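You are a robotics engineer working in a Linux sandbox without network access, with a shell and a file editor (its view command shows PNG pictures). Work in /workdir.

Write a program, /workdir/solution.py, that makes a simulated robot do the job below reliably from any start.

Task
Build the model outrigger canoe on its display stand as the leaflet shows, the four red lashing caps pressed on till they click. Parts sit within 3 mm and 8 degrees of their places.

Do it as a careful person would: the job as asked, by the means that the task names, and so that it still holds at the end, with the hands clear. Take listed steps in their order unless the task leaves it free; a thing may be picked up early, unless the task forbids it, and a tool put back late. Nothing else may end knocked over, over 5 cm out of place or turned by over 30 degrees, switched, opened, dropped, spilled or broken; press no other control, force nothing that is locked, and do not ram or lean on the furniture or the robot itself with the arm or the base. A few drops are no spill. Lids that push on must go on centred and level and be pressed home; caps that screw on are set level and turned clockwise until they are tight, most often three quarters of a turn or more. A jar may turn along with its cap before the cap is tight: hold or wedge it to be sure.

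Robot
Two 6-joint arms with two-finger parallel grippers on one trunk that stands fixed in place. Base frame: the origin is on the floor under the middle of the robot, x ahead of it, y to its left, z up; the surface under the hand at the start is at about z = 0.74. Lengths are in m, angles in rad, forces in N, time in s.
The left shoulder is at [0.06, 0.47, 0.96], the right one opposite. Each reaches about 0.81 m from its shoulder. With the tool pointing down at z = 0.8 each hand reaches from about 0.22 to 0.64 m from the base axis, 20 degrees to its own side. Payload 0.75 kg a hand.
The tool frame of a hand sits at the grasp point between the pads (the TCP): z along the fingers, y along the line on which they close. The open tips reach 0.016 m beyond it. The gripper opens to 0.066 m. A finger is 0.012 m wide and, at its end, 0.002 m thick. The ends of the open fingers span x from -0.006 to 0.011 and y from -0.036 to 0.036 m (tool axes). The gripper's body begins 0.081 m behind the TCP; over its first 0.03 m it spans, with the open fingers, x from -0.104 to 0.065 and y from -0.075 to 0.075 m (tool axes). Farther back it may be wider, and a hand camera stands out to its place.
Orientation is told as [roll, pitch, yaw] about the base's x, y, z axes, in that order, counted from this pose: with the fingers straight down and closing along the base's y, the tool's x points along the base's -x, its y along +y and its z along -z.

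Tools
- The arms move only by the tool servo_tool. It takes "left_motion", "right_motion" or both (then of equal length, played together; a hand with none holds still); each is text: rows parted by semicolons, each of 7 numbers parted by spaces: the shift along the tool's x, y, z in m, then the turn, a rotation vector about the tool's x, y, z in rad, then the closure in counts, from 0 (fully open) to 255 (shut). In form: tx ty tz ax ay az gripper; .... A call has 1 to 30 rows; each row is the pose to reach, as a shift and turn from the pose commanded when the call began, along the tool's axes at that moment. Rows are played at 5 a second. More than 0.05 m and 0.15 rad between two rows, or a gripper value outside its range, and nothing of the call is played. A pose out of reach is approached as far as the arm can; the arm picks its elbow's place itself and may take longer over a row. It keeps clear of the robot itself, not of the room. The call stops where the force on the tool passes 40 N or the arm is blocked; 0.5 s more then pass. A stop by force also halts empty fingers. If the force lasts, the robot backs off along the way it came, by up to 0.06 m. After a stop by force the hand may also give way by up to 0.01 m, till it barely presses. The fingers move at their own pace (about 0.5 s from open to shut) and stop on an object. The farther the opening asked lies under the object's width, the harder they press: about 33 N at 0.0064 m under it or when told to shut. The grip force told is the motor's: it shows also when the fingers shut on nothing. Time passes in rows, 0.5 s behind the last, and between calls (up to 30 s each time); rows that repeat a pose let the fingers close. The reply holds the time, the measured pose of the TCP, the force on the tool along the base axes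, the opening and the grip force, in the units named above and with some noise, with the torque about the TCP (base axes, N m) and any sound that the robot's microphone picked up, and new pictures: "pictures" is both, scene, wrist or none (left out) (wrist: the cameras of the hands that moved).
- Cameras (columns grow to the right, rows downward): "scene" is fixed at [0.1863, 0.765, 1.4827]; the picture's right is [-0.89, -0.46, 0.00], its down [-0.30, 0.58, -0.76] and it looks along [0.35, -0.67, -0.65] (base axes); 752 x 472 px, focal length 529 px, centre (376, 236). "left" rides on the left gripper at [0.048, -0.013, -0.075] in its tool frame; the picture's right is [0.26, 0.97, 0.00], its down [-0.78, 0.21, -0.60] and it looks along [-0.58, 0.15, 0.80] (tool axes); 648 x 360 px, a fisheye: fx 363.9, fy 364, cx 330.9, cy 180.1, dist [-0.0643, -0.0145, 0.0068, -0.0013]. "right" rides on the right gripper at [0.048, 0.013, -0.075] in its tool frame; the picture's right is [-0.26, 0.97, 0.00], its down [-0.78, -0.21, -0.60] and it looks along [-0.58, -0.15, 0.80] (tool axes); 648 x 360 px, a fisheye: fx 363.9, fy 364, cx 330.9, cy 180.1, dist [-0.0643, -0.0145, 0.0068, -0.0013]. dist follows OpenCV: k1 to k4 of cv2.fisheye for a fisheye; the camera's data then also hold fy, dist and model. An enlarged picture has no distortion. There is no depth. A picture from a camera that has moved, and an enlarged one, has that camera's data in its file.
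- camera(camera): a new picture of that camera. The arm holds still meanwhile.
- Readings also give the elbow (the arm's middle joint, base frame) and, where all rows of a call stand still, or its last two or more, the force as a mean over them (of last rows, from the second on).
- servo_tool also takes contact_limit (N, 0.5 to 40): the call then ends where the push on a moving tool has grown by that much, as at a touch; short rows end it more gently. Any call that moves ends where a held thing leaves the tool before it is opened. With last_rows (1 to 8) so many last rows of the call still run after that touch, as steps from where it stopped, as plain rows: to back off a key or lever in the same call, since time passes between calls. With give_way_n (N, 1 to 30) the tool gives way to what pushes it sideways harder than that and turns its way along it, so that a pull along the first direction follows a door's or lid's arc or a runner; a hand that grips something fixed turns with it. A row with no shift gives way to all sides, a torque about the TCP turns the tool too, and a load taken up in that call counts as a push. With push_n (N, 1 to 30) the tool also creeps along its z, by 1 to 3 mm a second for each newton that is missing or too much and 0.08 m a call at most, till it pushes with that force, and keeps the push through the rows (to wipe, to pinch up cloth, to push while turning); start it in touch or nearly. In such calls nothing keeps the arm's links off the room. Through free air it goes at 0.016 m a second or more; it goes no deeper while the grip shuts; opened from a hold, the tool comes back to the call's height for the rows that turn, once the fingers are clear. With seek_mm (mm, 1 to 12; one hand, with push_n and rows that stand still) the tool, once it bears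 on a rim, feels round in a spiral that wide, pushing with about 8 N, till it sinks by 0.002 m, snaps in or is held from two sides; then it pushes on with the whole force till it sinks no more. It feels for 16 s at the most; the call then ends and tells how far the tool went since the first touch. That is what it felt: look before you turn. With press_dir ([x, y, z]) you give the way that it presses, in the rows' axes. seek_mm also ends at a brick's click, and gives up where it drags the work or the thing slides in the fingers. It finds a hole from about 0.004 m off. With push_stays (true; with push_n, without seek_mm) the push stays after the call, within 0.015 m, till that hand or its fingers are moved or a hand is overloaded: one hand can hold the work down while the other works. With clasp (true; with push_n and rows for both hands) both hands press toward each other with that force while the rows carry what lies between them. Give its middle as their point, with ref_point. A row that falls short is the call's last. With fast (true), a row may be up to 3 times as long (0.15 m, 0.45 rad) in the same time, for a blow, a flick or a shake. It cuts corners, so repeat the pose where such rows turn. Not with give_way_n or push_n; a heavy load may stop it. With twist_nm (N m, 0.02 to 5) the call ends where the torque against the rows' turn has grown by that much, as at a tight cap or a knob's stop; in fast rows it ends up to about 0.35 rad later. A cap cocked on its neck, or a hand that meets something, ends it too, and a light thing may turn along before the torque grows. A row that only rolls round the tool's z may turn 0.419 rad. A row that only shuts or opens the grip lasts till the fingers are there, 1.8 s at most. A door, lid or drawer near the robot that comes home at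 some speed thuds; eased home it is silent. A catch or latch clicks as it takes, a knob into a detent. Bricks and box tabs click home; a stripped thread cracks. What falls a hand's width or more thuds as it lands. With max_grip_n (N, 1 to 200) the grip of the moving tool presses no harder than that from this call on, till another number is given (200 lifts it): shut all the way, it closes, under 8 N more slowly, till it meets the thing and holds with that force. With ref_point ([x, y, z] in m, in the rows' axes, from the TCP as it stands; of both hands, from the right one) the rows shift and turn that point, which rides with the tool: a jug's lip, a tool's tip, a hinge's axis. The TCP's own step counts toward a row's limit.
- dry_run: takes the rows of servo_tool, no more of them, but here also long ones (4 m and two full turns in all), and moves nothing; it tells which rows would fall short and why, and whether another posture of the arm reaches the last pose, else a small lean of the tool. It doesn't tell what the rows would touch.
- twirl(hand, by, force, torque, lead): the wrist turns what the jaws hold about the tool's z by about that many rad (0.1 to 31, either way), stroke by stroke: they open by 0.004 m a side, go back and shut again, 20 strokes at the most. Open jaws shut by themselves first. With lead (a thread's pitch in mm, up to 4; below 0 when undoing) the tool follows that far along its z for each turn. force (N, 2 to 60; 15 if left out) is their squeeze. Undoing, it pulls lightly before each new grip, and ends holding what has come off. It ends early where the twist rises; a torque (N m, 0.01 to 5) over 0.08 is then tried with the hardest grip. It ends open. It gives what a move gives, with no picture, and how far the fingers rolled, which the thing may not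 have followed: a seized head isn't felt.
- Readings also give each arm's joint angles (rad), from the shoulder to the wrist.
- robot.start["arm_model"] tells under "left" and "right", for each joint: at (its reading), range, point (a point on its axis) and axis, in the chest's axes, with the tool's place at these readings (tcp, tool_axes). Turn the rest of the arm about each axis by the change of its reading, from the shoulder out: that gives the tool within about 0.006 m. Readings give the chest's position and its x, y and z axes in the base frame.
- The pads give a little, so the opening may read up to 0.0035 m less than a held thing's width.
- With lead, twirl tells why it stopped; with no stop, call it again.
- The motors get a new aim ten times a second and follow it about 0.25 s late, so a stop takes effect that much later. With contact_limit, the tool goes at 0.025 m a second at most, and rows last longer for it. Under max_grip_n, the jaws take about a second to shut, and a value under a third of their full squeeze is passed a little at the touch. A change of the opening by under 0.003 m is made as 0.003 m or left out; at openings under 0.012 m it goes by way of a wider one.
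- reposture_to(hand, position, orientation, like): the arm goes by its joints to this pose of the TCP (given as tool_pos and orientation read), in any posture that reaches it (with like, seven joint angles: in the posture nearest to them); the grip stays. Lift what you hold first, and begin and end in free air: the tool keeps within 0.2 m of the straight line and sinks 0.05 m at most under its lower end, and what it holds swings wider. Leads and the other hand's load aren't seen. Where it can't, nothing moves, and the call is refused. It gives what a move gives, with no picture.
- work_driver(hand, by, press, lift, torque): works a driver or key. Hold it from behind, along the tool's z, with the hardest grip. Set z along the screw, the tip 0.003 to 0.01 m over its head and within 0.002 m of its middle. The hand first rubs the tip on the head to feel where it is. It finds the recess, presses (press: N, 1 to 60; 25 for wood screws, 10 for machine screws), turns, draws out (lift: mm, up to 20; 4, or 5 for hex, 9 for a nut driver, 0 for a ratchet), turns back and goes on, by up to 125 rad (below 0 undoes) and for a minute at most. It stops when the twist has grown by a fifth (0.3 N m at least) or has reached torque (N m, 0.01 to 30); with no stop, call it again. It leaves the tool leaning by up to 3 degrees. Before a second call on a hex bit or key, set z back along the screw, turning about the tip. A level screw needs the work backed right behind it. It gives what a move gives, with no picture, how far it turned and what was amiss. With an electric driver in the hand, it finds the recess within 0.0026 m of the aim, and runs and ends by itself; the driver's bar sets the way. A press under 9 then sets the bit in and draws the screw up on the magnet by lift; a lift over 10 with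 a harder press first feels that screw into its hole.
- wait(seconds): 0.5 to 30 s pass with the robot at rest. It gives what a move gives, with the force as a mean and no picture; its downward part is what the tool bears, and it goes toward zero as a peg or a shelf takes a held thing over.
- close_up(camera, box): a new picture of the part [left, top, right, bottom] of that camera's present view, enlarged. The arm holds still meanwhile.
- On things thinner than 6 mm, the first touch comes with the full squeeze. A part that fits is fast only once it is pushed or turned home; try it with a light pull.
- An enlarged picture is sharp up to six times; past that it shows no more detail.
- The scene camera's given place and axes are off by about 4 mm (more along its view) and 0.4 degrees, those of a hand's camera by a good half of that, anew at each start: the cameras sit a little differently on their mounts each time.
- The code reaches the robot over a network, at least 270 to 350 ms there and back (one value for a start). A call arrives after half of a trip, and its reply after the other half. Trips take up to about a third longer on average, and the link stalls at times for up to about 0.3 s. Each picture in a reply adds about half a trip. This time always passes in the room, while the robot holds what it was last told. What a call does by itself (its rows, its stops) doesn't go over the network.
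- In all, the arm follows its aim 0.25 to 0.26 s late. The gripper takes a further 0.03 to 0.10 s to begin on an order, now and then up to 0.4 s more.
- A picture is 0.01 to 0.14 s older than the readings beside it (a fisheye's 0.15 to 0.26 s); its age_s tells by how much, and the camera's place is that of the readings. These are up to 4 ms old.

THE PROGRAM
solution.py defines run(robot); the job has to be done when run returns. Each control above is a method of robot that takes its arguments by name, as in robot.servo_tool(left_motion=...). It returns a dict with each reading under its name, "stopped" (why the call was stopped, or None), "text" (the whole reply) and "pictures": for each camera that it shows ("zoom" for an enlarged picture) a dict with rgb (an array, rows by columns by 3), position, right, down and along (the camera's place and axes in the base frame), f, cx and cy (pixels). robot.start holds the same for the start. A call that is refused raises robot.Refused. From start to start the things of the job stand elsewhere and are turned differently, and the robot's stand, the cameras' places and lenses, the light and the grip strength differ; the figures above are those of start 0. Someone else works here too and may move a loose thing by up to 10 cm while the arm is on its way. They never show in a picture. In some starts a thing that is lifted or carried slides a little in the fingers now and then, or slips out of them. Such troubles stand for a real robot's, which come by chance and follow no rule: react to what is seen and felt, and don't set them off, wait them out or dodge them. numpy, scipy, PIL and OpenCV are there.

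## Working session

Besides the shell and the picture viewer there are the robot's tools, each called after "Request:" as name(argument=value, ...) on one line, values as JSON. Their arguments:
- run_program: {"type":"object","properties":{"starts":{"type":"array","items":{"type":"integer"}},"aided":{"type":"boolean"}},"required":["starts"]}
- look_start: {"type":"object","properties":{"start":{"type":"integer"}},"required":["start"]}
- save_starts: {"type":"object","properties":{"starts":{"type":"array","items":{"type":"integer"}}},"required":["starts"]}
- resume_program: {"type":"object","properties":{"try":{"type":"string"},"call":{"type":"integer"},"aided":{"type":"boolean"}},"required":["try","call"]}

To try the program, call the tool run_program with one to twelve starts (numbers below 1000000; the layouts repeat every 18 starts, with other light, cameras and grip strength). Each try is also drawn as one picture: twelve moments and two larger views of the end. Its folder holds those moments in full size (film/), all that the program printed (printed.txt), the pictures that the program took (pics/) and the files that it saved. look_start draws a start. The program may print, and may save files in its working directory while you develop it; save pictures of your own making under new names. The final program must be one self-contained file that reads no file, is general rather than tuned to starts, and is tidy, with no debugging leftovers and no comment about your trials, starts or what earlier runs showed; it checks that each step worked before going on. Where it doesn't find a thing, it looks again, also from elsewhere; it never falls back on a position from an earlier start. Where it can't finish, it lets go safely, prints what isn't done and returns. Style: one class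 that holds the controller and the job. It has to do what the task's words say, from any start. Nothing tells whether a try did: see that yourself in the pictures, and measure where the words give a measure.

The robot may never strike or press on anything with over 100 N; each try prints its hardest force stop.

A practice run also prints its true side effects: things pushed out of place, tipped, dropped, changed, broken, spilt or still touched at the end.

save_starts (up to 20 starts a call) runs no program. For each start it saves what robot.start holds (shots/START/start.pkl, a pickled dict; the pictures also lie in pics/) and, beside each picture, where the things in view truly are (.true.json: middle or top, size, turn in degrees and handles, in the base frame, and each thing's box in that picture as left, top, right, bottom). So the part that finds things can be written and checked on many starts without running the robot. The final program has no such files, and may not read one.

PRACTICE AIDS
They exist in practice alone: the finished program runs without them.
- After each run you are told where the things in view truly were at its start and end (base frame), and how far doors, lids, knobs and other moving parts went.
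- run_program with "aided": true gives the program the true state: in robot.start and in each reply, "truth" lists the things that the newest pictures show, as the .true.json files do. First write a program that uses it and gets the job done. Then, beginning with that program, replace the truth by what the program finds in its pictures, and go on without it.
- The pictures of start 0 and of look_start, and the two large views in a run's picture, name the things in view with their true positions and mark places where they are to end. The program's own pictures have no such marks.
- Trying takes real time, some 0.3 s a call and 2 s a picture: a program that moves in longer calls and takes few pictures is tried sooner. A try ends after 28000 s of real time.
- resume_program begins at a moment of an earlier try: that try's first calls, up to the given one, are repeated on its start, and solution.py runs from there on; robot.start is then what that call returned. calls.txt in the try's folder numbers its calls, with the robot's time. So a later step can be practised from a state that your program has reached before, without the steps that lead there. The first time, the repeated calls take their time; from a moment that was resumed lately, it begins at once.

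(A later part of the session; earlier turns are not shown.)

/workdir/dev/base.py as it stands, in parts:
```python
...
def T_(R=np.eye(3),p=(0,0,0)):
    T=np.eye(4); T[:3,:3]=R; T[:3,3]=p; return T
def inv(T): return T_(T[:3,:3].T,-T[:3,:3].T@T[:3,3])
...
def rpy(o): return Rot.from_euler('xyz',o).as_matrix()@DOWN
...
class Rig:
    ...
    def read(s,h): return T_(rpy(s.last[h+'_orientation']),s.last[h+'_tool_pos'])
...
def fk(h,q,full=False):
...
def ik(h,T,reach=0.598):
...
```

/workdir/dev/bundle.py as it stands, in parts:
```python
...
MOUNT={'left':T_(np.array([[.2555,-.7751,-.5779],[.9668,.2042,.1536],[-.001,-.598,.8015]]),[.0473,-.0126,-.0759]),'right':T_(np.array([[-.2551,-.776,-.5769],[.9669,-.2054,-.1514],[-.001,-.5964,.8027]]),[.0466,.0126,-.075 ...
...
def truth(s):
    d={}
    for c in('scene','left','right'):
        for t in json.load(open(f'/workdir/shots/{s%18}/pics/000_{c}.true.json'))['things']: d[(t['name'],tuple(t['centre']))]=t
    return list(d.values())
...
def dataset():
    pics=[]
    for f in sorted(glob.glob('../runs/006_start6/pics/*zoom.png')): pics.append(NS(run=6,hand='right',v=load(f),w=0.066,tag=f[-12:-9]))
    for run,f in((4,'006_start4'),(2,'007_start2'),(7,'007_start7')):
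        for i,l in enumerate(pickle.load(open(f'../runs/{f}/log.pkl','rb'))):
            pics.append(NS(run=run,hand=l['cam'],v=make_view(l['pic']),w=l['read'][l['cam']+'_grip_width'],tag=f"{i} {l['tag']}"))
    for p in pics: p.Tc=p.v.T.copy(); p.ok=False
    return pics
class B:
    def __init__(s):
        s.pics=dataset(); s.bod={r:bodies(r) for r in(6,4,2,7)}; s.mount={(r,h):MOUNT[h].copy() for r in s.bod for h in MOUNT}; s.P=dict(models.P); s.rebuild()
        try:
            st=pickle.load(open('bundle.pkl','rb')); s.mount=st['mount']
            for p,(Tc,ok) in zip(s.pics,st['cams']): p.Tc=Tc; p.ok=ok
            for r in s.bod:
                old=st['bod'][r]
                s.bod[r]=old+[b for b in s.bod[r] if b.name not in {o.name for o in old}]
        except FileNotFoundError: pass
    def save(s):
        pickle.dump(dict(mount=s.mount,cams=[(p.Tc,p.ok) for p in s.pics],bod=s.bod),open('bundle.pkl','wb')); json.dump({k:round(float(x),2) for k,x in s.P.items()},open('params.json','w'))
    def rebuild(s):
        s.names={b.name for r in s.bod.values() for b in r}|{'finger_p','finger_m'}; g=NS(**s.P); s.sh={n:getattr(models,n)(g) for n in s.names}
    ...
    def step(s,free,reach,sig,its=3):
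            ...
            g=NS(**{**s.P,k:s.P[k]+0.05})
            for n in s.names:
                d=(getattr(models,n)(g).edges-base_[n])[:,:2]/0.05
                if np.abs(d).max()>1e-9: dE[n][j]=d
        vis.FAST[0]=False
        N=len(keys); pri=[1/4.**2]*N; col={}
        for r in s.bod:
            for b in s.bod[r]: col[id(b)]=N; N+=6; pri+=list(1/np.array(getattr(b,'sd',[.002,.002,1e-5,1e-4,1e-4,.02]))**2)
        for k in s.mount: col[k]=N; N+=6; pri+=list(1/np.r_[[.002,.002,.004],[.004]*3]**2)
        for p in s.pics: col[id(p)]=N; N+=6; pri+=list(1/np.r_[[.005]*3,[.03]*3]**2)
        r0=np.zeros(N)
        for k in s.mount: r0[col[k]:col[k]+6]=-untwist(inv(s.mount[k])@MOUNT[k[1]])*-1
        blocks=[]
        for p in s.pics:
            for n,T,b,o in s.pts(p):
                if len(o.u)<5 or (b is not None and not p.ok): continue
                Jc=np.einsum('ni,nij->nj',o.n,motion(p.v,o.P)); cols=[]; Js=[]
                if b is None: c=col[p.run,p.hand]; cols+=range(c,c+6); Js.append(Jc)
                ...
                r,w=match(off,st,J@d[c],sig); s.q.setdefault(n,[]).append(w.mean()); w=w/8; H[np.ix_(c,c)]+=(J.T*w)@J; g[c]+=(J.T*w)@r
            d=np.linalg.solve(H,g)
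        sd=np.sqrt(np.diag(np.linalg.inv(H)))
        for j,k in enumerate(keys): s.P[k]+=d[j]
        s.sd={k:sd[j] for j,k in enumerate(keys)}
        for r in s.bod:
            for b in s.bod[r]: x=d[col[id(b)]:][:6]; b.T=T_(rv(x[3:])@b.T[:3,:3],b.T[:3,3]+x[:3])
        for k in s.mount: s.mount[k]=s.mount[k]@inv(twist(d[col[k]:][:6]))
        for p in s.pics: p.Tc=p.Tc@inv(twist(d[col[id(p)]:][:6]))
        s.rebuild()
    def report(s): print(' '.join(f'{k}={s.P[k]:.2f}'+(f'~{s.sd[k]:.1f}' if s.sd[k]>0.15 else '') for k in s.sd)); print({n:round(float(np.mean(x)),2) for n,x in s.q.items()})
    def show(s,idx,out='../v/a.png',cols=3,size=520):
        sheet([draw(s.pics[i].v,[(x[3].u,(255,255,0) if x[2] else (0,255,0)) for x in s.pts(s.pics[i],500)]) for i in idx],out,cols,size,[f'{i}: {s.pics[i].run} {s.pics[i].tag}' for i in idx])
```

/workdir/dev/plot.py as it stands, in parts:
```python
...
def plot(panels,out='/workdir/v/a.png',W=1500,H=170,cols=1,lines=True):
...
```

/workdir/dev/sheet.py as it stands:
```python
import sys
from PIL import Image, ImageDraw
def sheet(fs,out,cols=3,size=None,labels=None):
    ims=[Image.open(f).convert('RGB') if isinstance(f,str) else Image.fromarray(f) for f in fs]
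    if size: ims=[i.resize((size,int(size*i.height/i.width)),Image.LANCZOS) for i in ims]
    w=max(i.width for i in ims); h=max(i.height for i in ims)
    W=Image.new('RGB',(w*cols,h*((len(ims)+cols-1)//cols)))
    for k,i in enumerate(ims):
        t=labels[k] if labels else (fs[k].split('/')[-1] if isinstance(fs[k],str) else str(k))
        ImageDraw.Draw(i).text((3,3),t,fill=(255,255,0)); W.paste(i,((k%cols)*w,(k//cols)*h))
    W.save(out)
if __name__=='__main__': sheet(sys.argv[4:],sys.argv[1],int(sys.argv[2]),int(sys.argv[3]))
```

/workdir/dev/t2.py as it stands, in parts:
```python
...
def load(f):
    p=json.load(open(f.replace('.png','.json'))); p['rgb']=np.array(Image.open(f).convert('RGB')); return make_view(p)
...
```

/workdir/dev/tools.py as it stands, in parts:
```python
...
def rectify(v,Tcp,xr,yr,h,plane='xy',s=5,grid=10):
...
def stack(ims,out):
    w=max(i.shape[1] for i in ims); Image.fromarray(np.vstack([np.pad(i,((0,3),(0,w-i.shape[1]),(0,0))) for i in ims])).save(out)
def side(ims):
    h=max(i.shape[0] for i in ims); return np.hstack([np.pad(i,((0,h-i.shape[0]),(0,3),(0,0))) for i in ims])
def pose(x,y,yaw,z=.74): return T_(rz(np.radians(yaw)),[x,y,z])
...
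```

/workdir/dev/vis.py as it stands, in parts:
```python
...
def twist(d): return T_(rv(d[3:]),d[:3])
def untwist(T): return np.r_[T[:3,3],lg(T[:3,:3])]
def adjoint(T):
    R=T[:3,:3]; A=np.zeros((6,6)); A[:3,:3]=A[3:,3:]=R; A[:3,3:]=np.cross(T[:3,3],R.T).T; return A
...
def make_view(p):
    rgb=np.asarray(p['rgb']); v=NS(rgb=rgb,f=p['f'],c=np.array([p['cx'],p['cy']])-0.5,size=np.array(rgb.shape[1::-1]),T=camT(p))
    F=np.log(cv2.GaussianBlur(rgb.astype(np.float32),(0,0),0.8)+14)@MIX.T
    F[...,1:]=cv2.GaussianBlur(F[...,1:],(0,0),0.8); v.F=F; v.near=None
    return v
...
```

View /workdir/v/a.png

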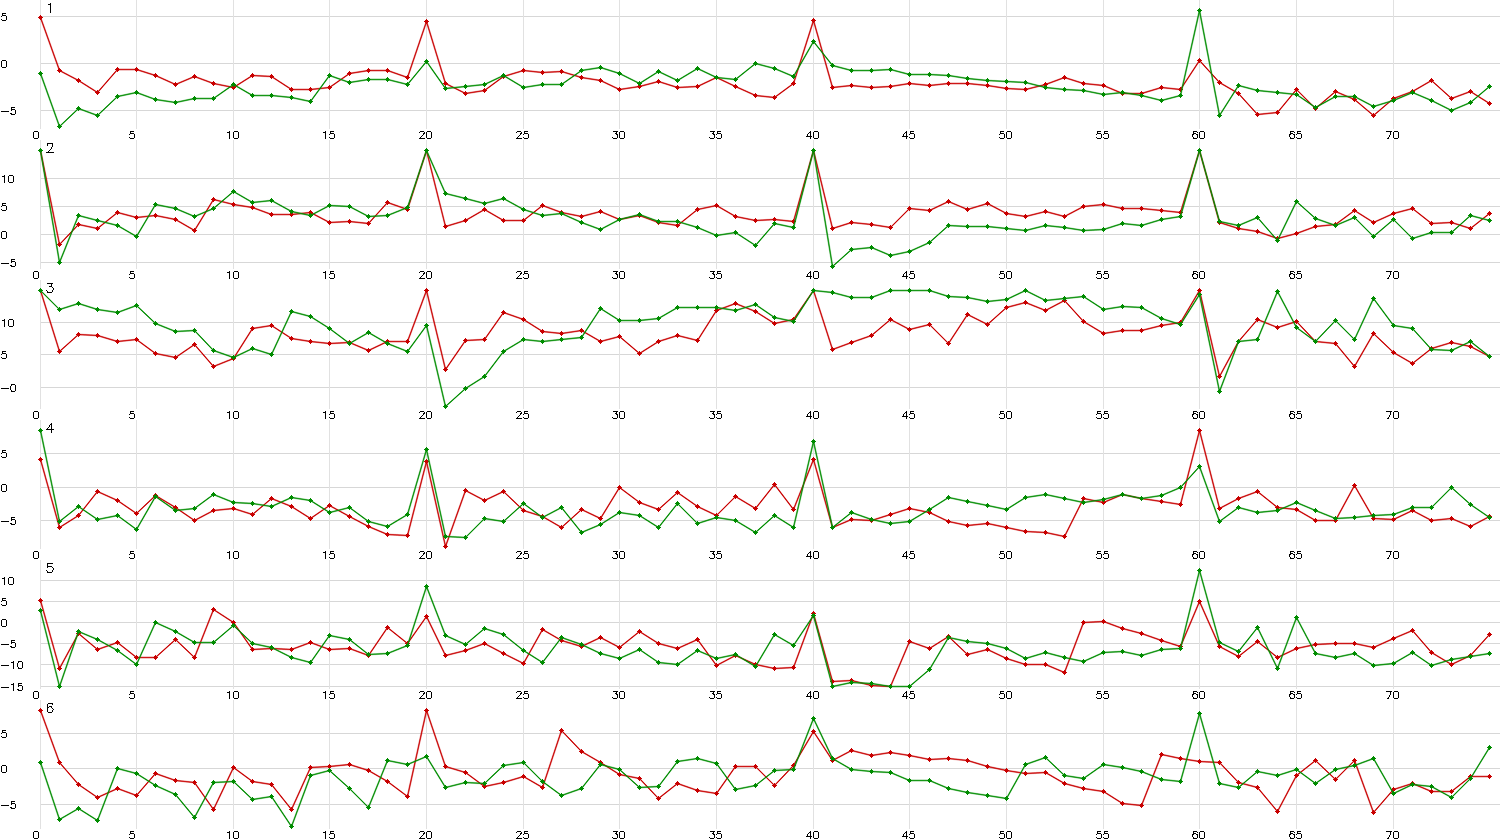

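```bash
cd /workdir
cd dev; python - <<'E'
s=open('bundle.py').read()
s=s.replace("    for p in pics: p.Tc=p.v.T.copy(); p.ok=False\n","    for p in pics: p.Tc=p.v.T.copy(); p.ok=False; p.q=ik(p.hand,p.v.T@inv(MOUNT[p.hand]),0.61)\n")
s=s.replace("s.P=dict(models.P); s.rebuild()\n","s.P=dict(models.P); s.rebuild(); s.dq={k:np.zeros(6) for k in s.mount}\n")
s=s.replace("s.mount=st['mount']","s.mount.update(st['mount']); s.dq.update(st.get('dq',{}))")
s=s.replace("dict(mount=s.mount,","dict(dq=s.dq,mount=s.mount,")
s=s.replace("    def rebuild(s):","    def model(s,p): return fk(p.hand,p.q+s.dq[p.run,p.hand])@s.mount[p.run,p.hand]\n    def rebuild(s):")
s=s.replace("for p in s.pics: col[id(p)]=N; N+=6; pri+=list(1/np.r_[[.005]*3,[.03]*3]**2)","for p in s.pics: col[id(p)]=N; N+=6; pri+=list(1/np.r_[[.05]*3,[.3]*3]**2)\n        for k in s.mount: col['dq',k]=N; N+=6; pri+=[1/0.05**2]*6")
s=s.replace("            s.q={}\n","""            s.q={}
            for k in s.mount: g[col['dq',k]:col['dq',k]+6]-=s.dq[k]/0.05**2
            for p in s.pics:
                if p.q is None: continue
                k=p.run,p.hand; T,J,_=fk(p.hand,p.q+s.dq[k],True); A=adjoint(s.mount[k]); R=T[:3,:3].T; J=np.vstack([R@J[:3],R@J[3:]])
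                e=untwist(inv(T)@p.Tc@inv(s.mount[k])); c=np.r_[col[id(p)]+np.arange(6),col[k]+np.arange(6),col['dq',k]+np.arange(6)]; Jx=np.hstack([-A,A,-J])
                w=1/np.r_[[.0012]*3,[.005]*3]**2; w=w/(1+((e+Jx@d[c])**2*w).sum()/20); p.e=e; H[np.ix_(c,c)]+=(Jx.T*w)@Jx; g[c]-=(Jx.T*w)@e
""")
s=s.replace("        for p in s.pics: p.Tc=p.Tc@inv(twist(d[col[id(p)]:][:6]))\n","        for k in s.mount: s.dq[k]=s.dq[k]+d[col['dq',k]:][:6]\n        for p in s.pics: p.Tc=p.Tc@inv(twist(d[col[id(p)]:][:6])) if p.ok or p.q is None else s.model(p)\n")
s=s.replace("[.002,.002,.004],[.004]*3]**2)","[.002,.002,.003],[.004]*3]**2)")
open('bundle.py','w').write(s)
E
python - <<'E'
from bundle import *
b=B()
for i in [39,41,42,43,44,47,51]: b.pics[i].ok=True
for i in (25,36,28): b.pics[i].ok=False
fr=['hu_','fl_','bo_','se_','st_']
for reach,sig in((12,6),(12,5),(10,4),(8,3)): b.step(fr,reach,sig)
for i in (25,36,28,40,52): b.pics[i].ok=True
for reach,sig in((12,6),(10,4),(8,3),(6,2),(4,1.5)): b.step(fr+['ti_','dr_'],reach,sig)
b.report(); print(b.dq); b.save(); print(np.std([p.e for p in b.pics if p.ok],0))
p=b.pics[52]; t=[t for t in truth(4) if 'prow' in t['name']][0]; print(t)
ims=[rectify(b.pics[i].v,inv(b.pics[i].Tc)@pose(*t['centre'][:2],t['yaw']),(-50,50),(-35,35),12,s=7) for i in(51,52)]
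t=[t for t in truth(4) if 'stern' in t['name']][0]; print(t)
im2=[rectify(b.pics[i].v,inv(b.pics[i].Tc)@pose(*t['centre'][:2],t['yaw']),(-35,35),(0,105),-6,'xz',s=5) for i in(50,46)]
t=[t for t in truth(4) if 'paddle' in t['name']]; t=min(t,key=lambda t:t['centre'][1]); print(t)
im2+=[rectify(b.pics[i].v,inv(b.pics[i].Tc)@pose(*t['centre'][:2],t['yaw']),(-25,25),(0,120),-3,'xz',s=5) for i in(46,47)]
stack([side(ims),side(im2)],'../v/a.png')
E
```

```text
st_h=11.73 st_hx=60.22 st_hy=55.53~0.2 st_fx=50.28 st_fy=-61.12 st_sx=128.55 st_sy=-4.75 st_sr=9.44 st_sh=29.39 st_hole=4.09 st_t=3.76 st_hw=28.40 st_hi=20.41~0.3 st_ht=23.56~0.2 st_hb=24.70 st_hz=33.67 st_fw=18.72 st_fi=10.66 st_ft=13.87 st_fb=24.59 st_fz=33.92 hu_z=39.44 hu_px=85.06 hu_m1=-128.33~0.2 hu_m2=128.07 hu_mw=4.76 hu_mw2=4.71 hu_e1=-178.30~1.3 hu_e2=177.99 hu_ex=6.39~1.2 hu_ey=3.65~0.6 hu_cx=68.96 hu_cy=14.40 hu_n=45.99 hu_nw=7.35 hu_nz=34.00~4.0 hu_pr=2.98 hu_w0=23.50~4.0 hu_w1=23.29 hu_w2=21.66 hu_w3=19.33 hu_w4=16.20 hu_w5=12.86 fl_z=17.19 fl_pz=38.95 fl_pr=5.96 fl_px=85.13 fl_w=7.00~4.0 fl_qr=2.98 bo_h=8.56 bo_hy=57.87~0.2 bo_hr=3.38 bo_pr=2.55 bo_w=7.16 bo_l=74.57~0.2 se_z=8.92 se_y=14.05~0.2 se_w=6.90 se_l=25.87 se_bw=6.86 se_h=21.35 hu_w6=7.20 hu_b2=1.05~0.2 hu_b3=-0.48~0.2 hu_b4=5.22~0.3 hu_b5=14.46~0.2 hu_b6=25.56 hu_k1=0.92 hu_k2=0.61 hu_ex2=7.26 hu_ey2=3.76 fl_w0=10.23 fl_w1=9.45 fl_w2=6.72 fl_w3=2.22 fl_k=0.70 fl_k2=0.73 fl_b1=0.08~0.3 fl_b2=4.98~0.2 fl_b3=11.92~0.2 fl_k3=0.80 fl_k4=0.88 fl_k5=0.06 ti_r0=10.49 ti_r1=9.70 ti_z1=13.58~0.8 ti_r2=10.63 ti_z2=18.79~0.4 ti_r3=8.66~0.2 ti_z3=24.75~0.2 ti_r4=10.42 ti_z4=27.89~0.3 ti_r5=10.88 ti_z5=40.89~0.3 ti_r6=7.92 ti_z6=47.85~0.2 dr_r0=11.83 dr_r1=10.34 dr_z1=7.36~0.6 dr_r2=11.81 dr_z2=12.77~0.9 dr_r3=12.31 dr_z3=29.79
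{'stand': 0.7, 'float_': 0.79, 'finger_p': 0.57, 'finger_m': 0.66, 'hull': 0.75, 'drum': 0.77, 'tiki': 0.78, 'boom': 0.73, 'seat': 0.71}
{(6, 'left'): array([0., 0., 0., 0., 0., 0.]), (6, 'right'): array([-0.0337,  0.0027, -0.0112,  0.0753,  0.0479,  0.0438]), (4, 'left'): array([ 0.0026,  0.0105, -0.0126, -0.0237, -0.0071, -0.0254]), (4, 'right'): array([ 0.0271,  0.0019, -0.0064, -0.0584, -0.0508, -0.0289]), (2, 'left'): array([-0.0001,  0.0007,  0.0014,  0.0033, -0.0004,  0.0033]), (2, 'right'): array([ 0.    ,  0.0002,  0.0004,  0.0003, -0.0013,  0.0032]), (7, 'left'): array([-0.    ,  0.0015,  0.0012,  0.0015, -0.0001,  0.0013]), (7, 'right'): array([ 0.0003, -0.0019, -0.0023, -0.0003,  0.0003, -0.0017])}
[0.0017 0.001  0.0012 0.0081 0.0108 0.0039]
{'name': 'carved prow', 'centre': [0.515, 0.229, 0.746], 'size': [0.078, 0.012, 0.046], 'yaw': 158.0, 'tilt': 90, 'foot_top_z': [0.74, 0.752]}
{'name': 'tall stern post', 'centre': [0.46, 0.462, 0.791], 'size': [0.048, 0.012, 0.092], 'yaw': -90.0, 'tilt': 2, 'foot_top_z': [0.744, 0.838], 'box': [659, 88, 682, 117]}
{'name': 'paddle', 'centre': [0.385, 0.37, 0.799], 'size': [0.022, 0.007, 0.11], 'yaw': -90.0, 'tilt': 0, 'foot_top_z': [0.744, 0.854], 'box': [639, 54, 677, 88]}
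```

View /workdir/v/a.png

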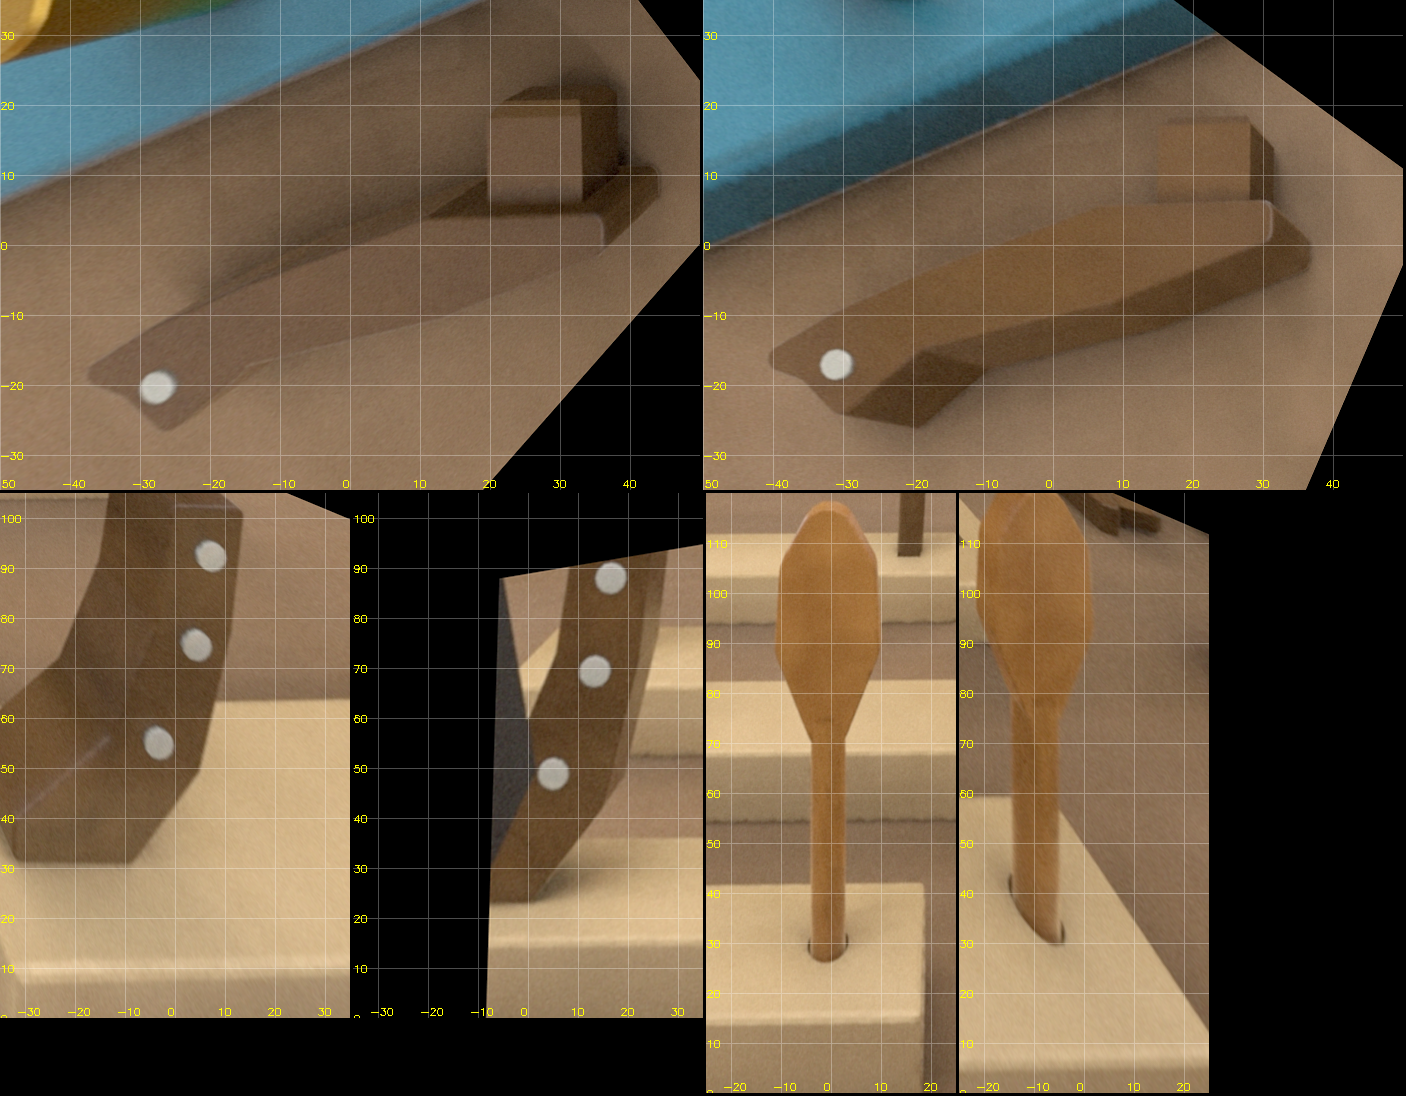

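```bash
cd /workdir/dev; python - <<'E'
from bundle import *
L=pickle.load(open('../runs/007_start7/log.pkl','rb')); ims=[]
for i,pl,h in((14,'xz',30),(16,'yz',-0),(18,'yz',0)):
    l=L[i]; v=make_view(l['pic']); r=l['read']; T=T_(rpy(r['right_orientation']),r['right_tool_pos'])
    ims.append(rectify(v,inv(v.T)@T,(-130,130),(-230,30),0,pl,s=2.3,grid=20)[:, :])
stack([side(ims)],'../v/a.png')
E
python sheet.py ../v/b.png 2 752 ../runs/011_start4/film/*0.png ../runs/007_start7/film/*8.png; ls ../runs/007_start7/film ../runs/011_start4; df -h /workdir | tail -1
```

```text
../runs/007_start7/film:
00_0s.png
01_11s.png
02_22s.png
03_30s.png
04_45s.png
05_62s.png
06_76s.png
07_88s.png
08_102s.png
09_107s.png
10_122s.png
11_133s.png

../runs/011_start4:
calls.txt
film
film.png
log.pkl
pics
printed.txt
solution.py
/dev/vda        252G  1.8G   80G   3% /Traceback (most recent call last):
  File "/workdir/dev/sheet.py", line 12, in <module>
    if __name__=='__main__': sheet(sys.argv[4:],sys.argv[1],int(sys.argv[2]),int(sys.argv[3]))
                             ~~~~~^^^^^^^^^^^^^^^^^^^^^^^^^^^^^^^^^^^^^^^^^^^^^^^^^^^^^^^^^^^^
  File "/workdir/dev/sheet.py", line 4, in sheet
    ims=[Image.open(f).convert('RGB') if isinstance(f,str) else Image.fromarray(f) for f in fs]
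         ~~~~~~~~~~^^^
    fp = builtins.open(filename, "rb")
FileNotFoundError: [Errno 2] No such file or directory: '../runs/011_start4/film/*0.png'
```

View /workdir/v/a.png

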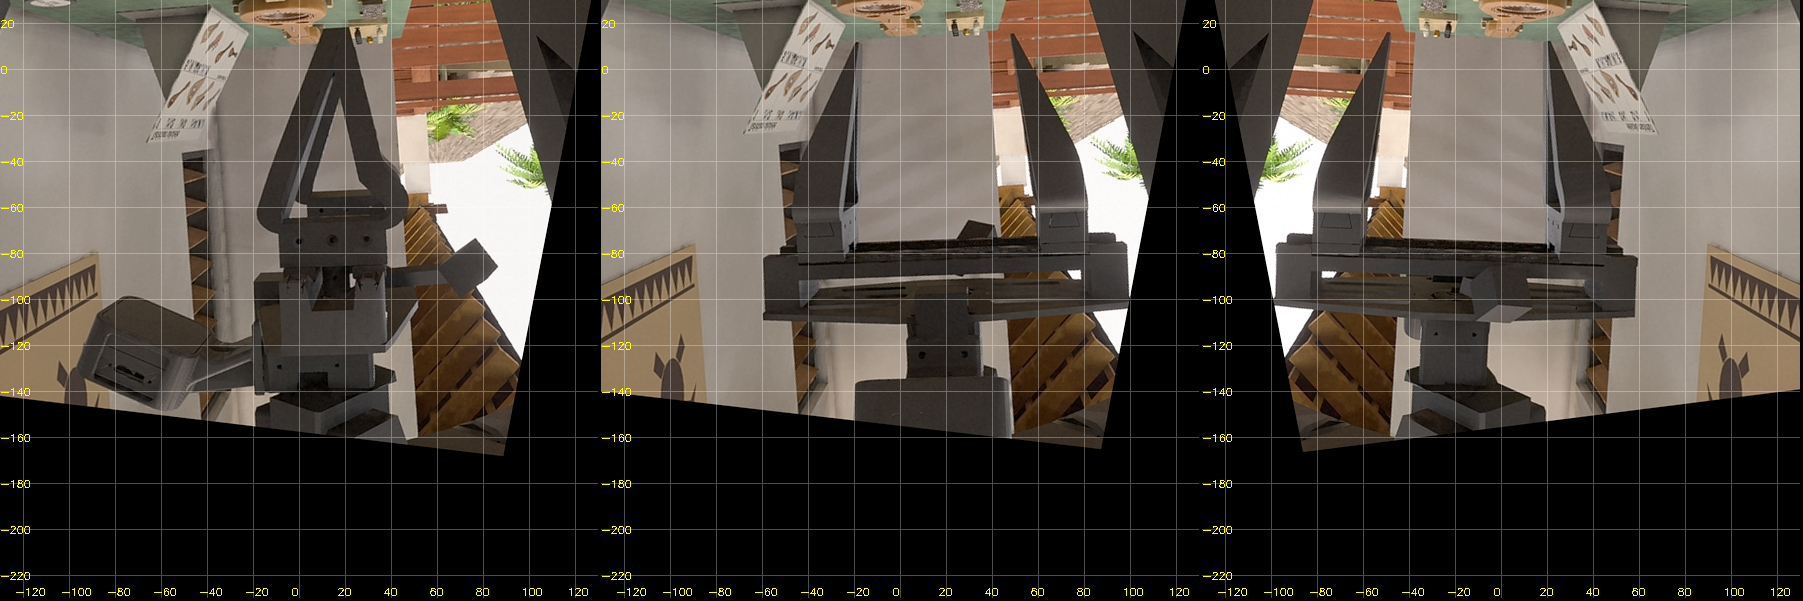

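```bash
cd /workdir/dev; python - <<'E'
from bundle import *
b=B(); ims=[]
for i in(72,95):
    p=b.pics[i]; t=[t for t in truth(p.run) if 'beige' in t['name']][0]; print(t)
    ims.append(rectify(p.v,inv(p.Tc)@pose(*t['centre'][:2],t['yaw']),(-70,170),(0,280),0,'xz',s=2.6,grid=20))
im2=[]
for s in(0,6,9):
    st=pickle.load(open(f'../shots/{s}/start.pkl','rb')); v=make_view(st['scene']); t=[t for t in truth(s) if 'beige' in t['name']][0]; print(t['centre'])
    im2.append(rectify(v,inv(v.T)@pose(0,0,-90),(-800,800),(150,1000),0,'xy',s=0.42,grid=100))
stack([side(ims),side(im2)],'../v/a.png')
E
```

```text
{'name': 'large beige sail', 'centre': [0.61, 0.443, 0.873], 'size': [0.094, 0.011, 0.26], 'yaw': -90.0, 'tilt': 3, 'foot_top_z': [0.741, 1.005]}
{'name': 'large beige sail', 'centre': [0.56, 0.393, 0.873], 'size': [0.094, 0.011, 0.26], 'yaw': -90.0, 'tilt': 3, 'foot_top_z': [0.741, 1.005]}Traceback (most recent call last):
  File "<stdin>", line 8, in <module>
KeyError: 'scene'
```

View /workdir/v/a.png

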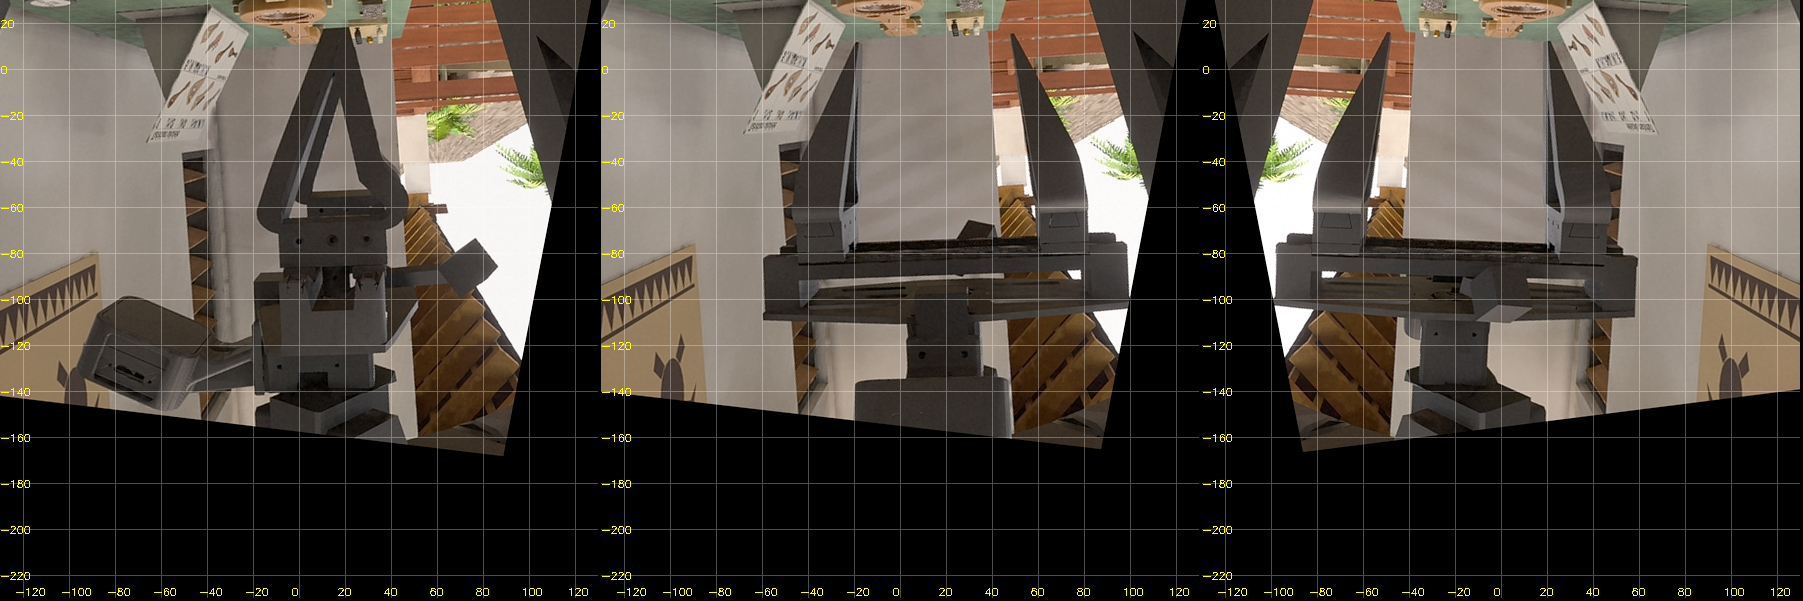

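```bash
cd /workdir/dev; python - <<'E' && echo done
from bundle import *
b=B(); ims=[]
for i in(72,95):
    p=b.pics[i]; t=[t for t in truth(p.run) if 'beige' in t['name']][0]
    ims.append(rectify(p.v,inv(p.Tc)@pose(*t['centre'][:2],t['yaw']),(-70,170),(0,280),0,'xz',s=2.6,grid=20))
im2=[]
for s in(0,6,9):
    v=load(f'../shots/{s}/pics/000_scene.png'); t=[t for t in truth(s) if 'beige' in t['name']][0]; print(t['centre'])
    im2.append(rectify(v,inv(v.T)@pose(0,0,-90),(-800,800),(150,1000),0,'xy',s=0.42,grid=100))
stack([side(ims),side(im2)],'../v/a.png')
E
```

```text
[0.61, 0.393, 0.873]
[0.51, 0.393, 0.873]
[0.66, 0.443, 0.873]
done
```

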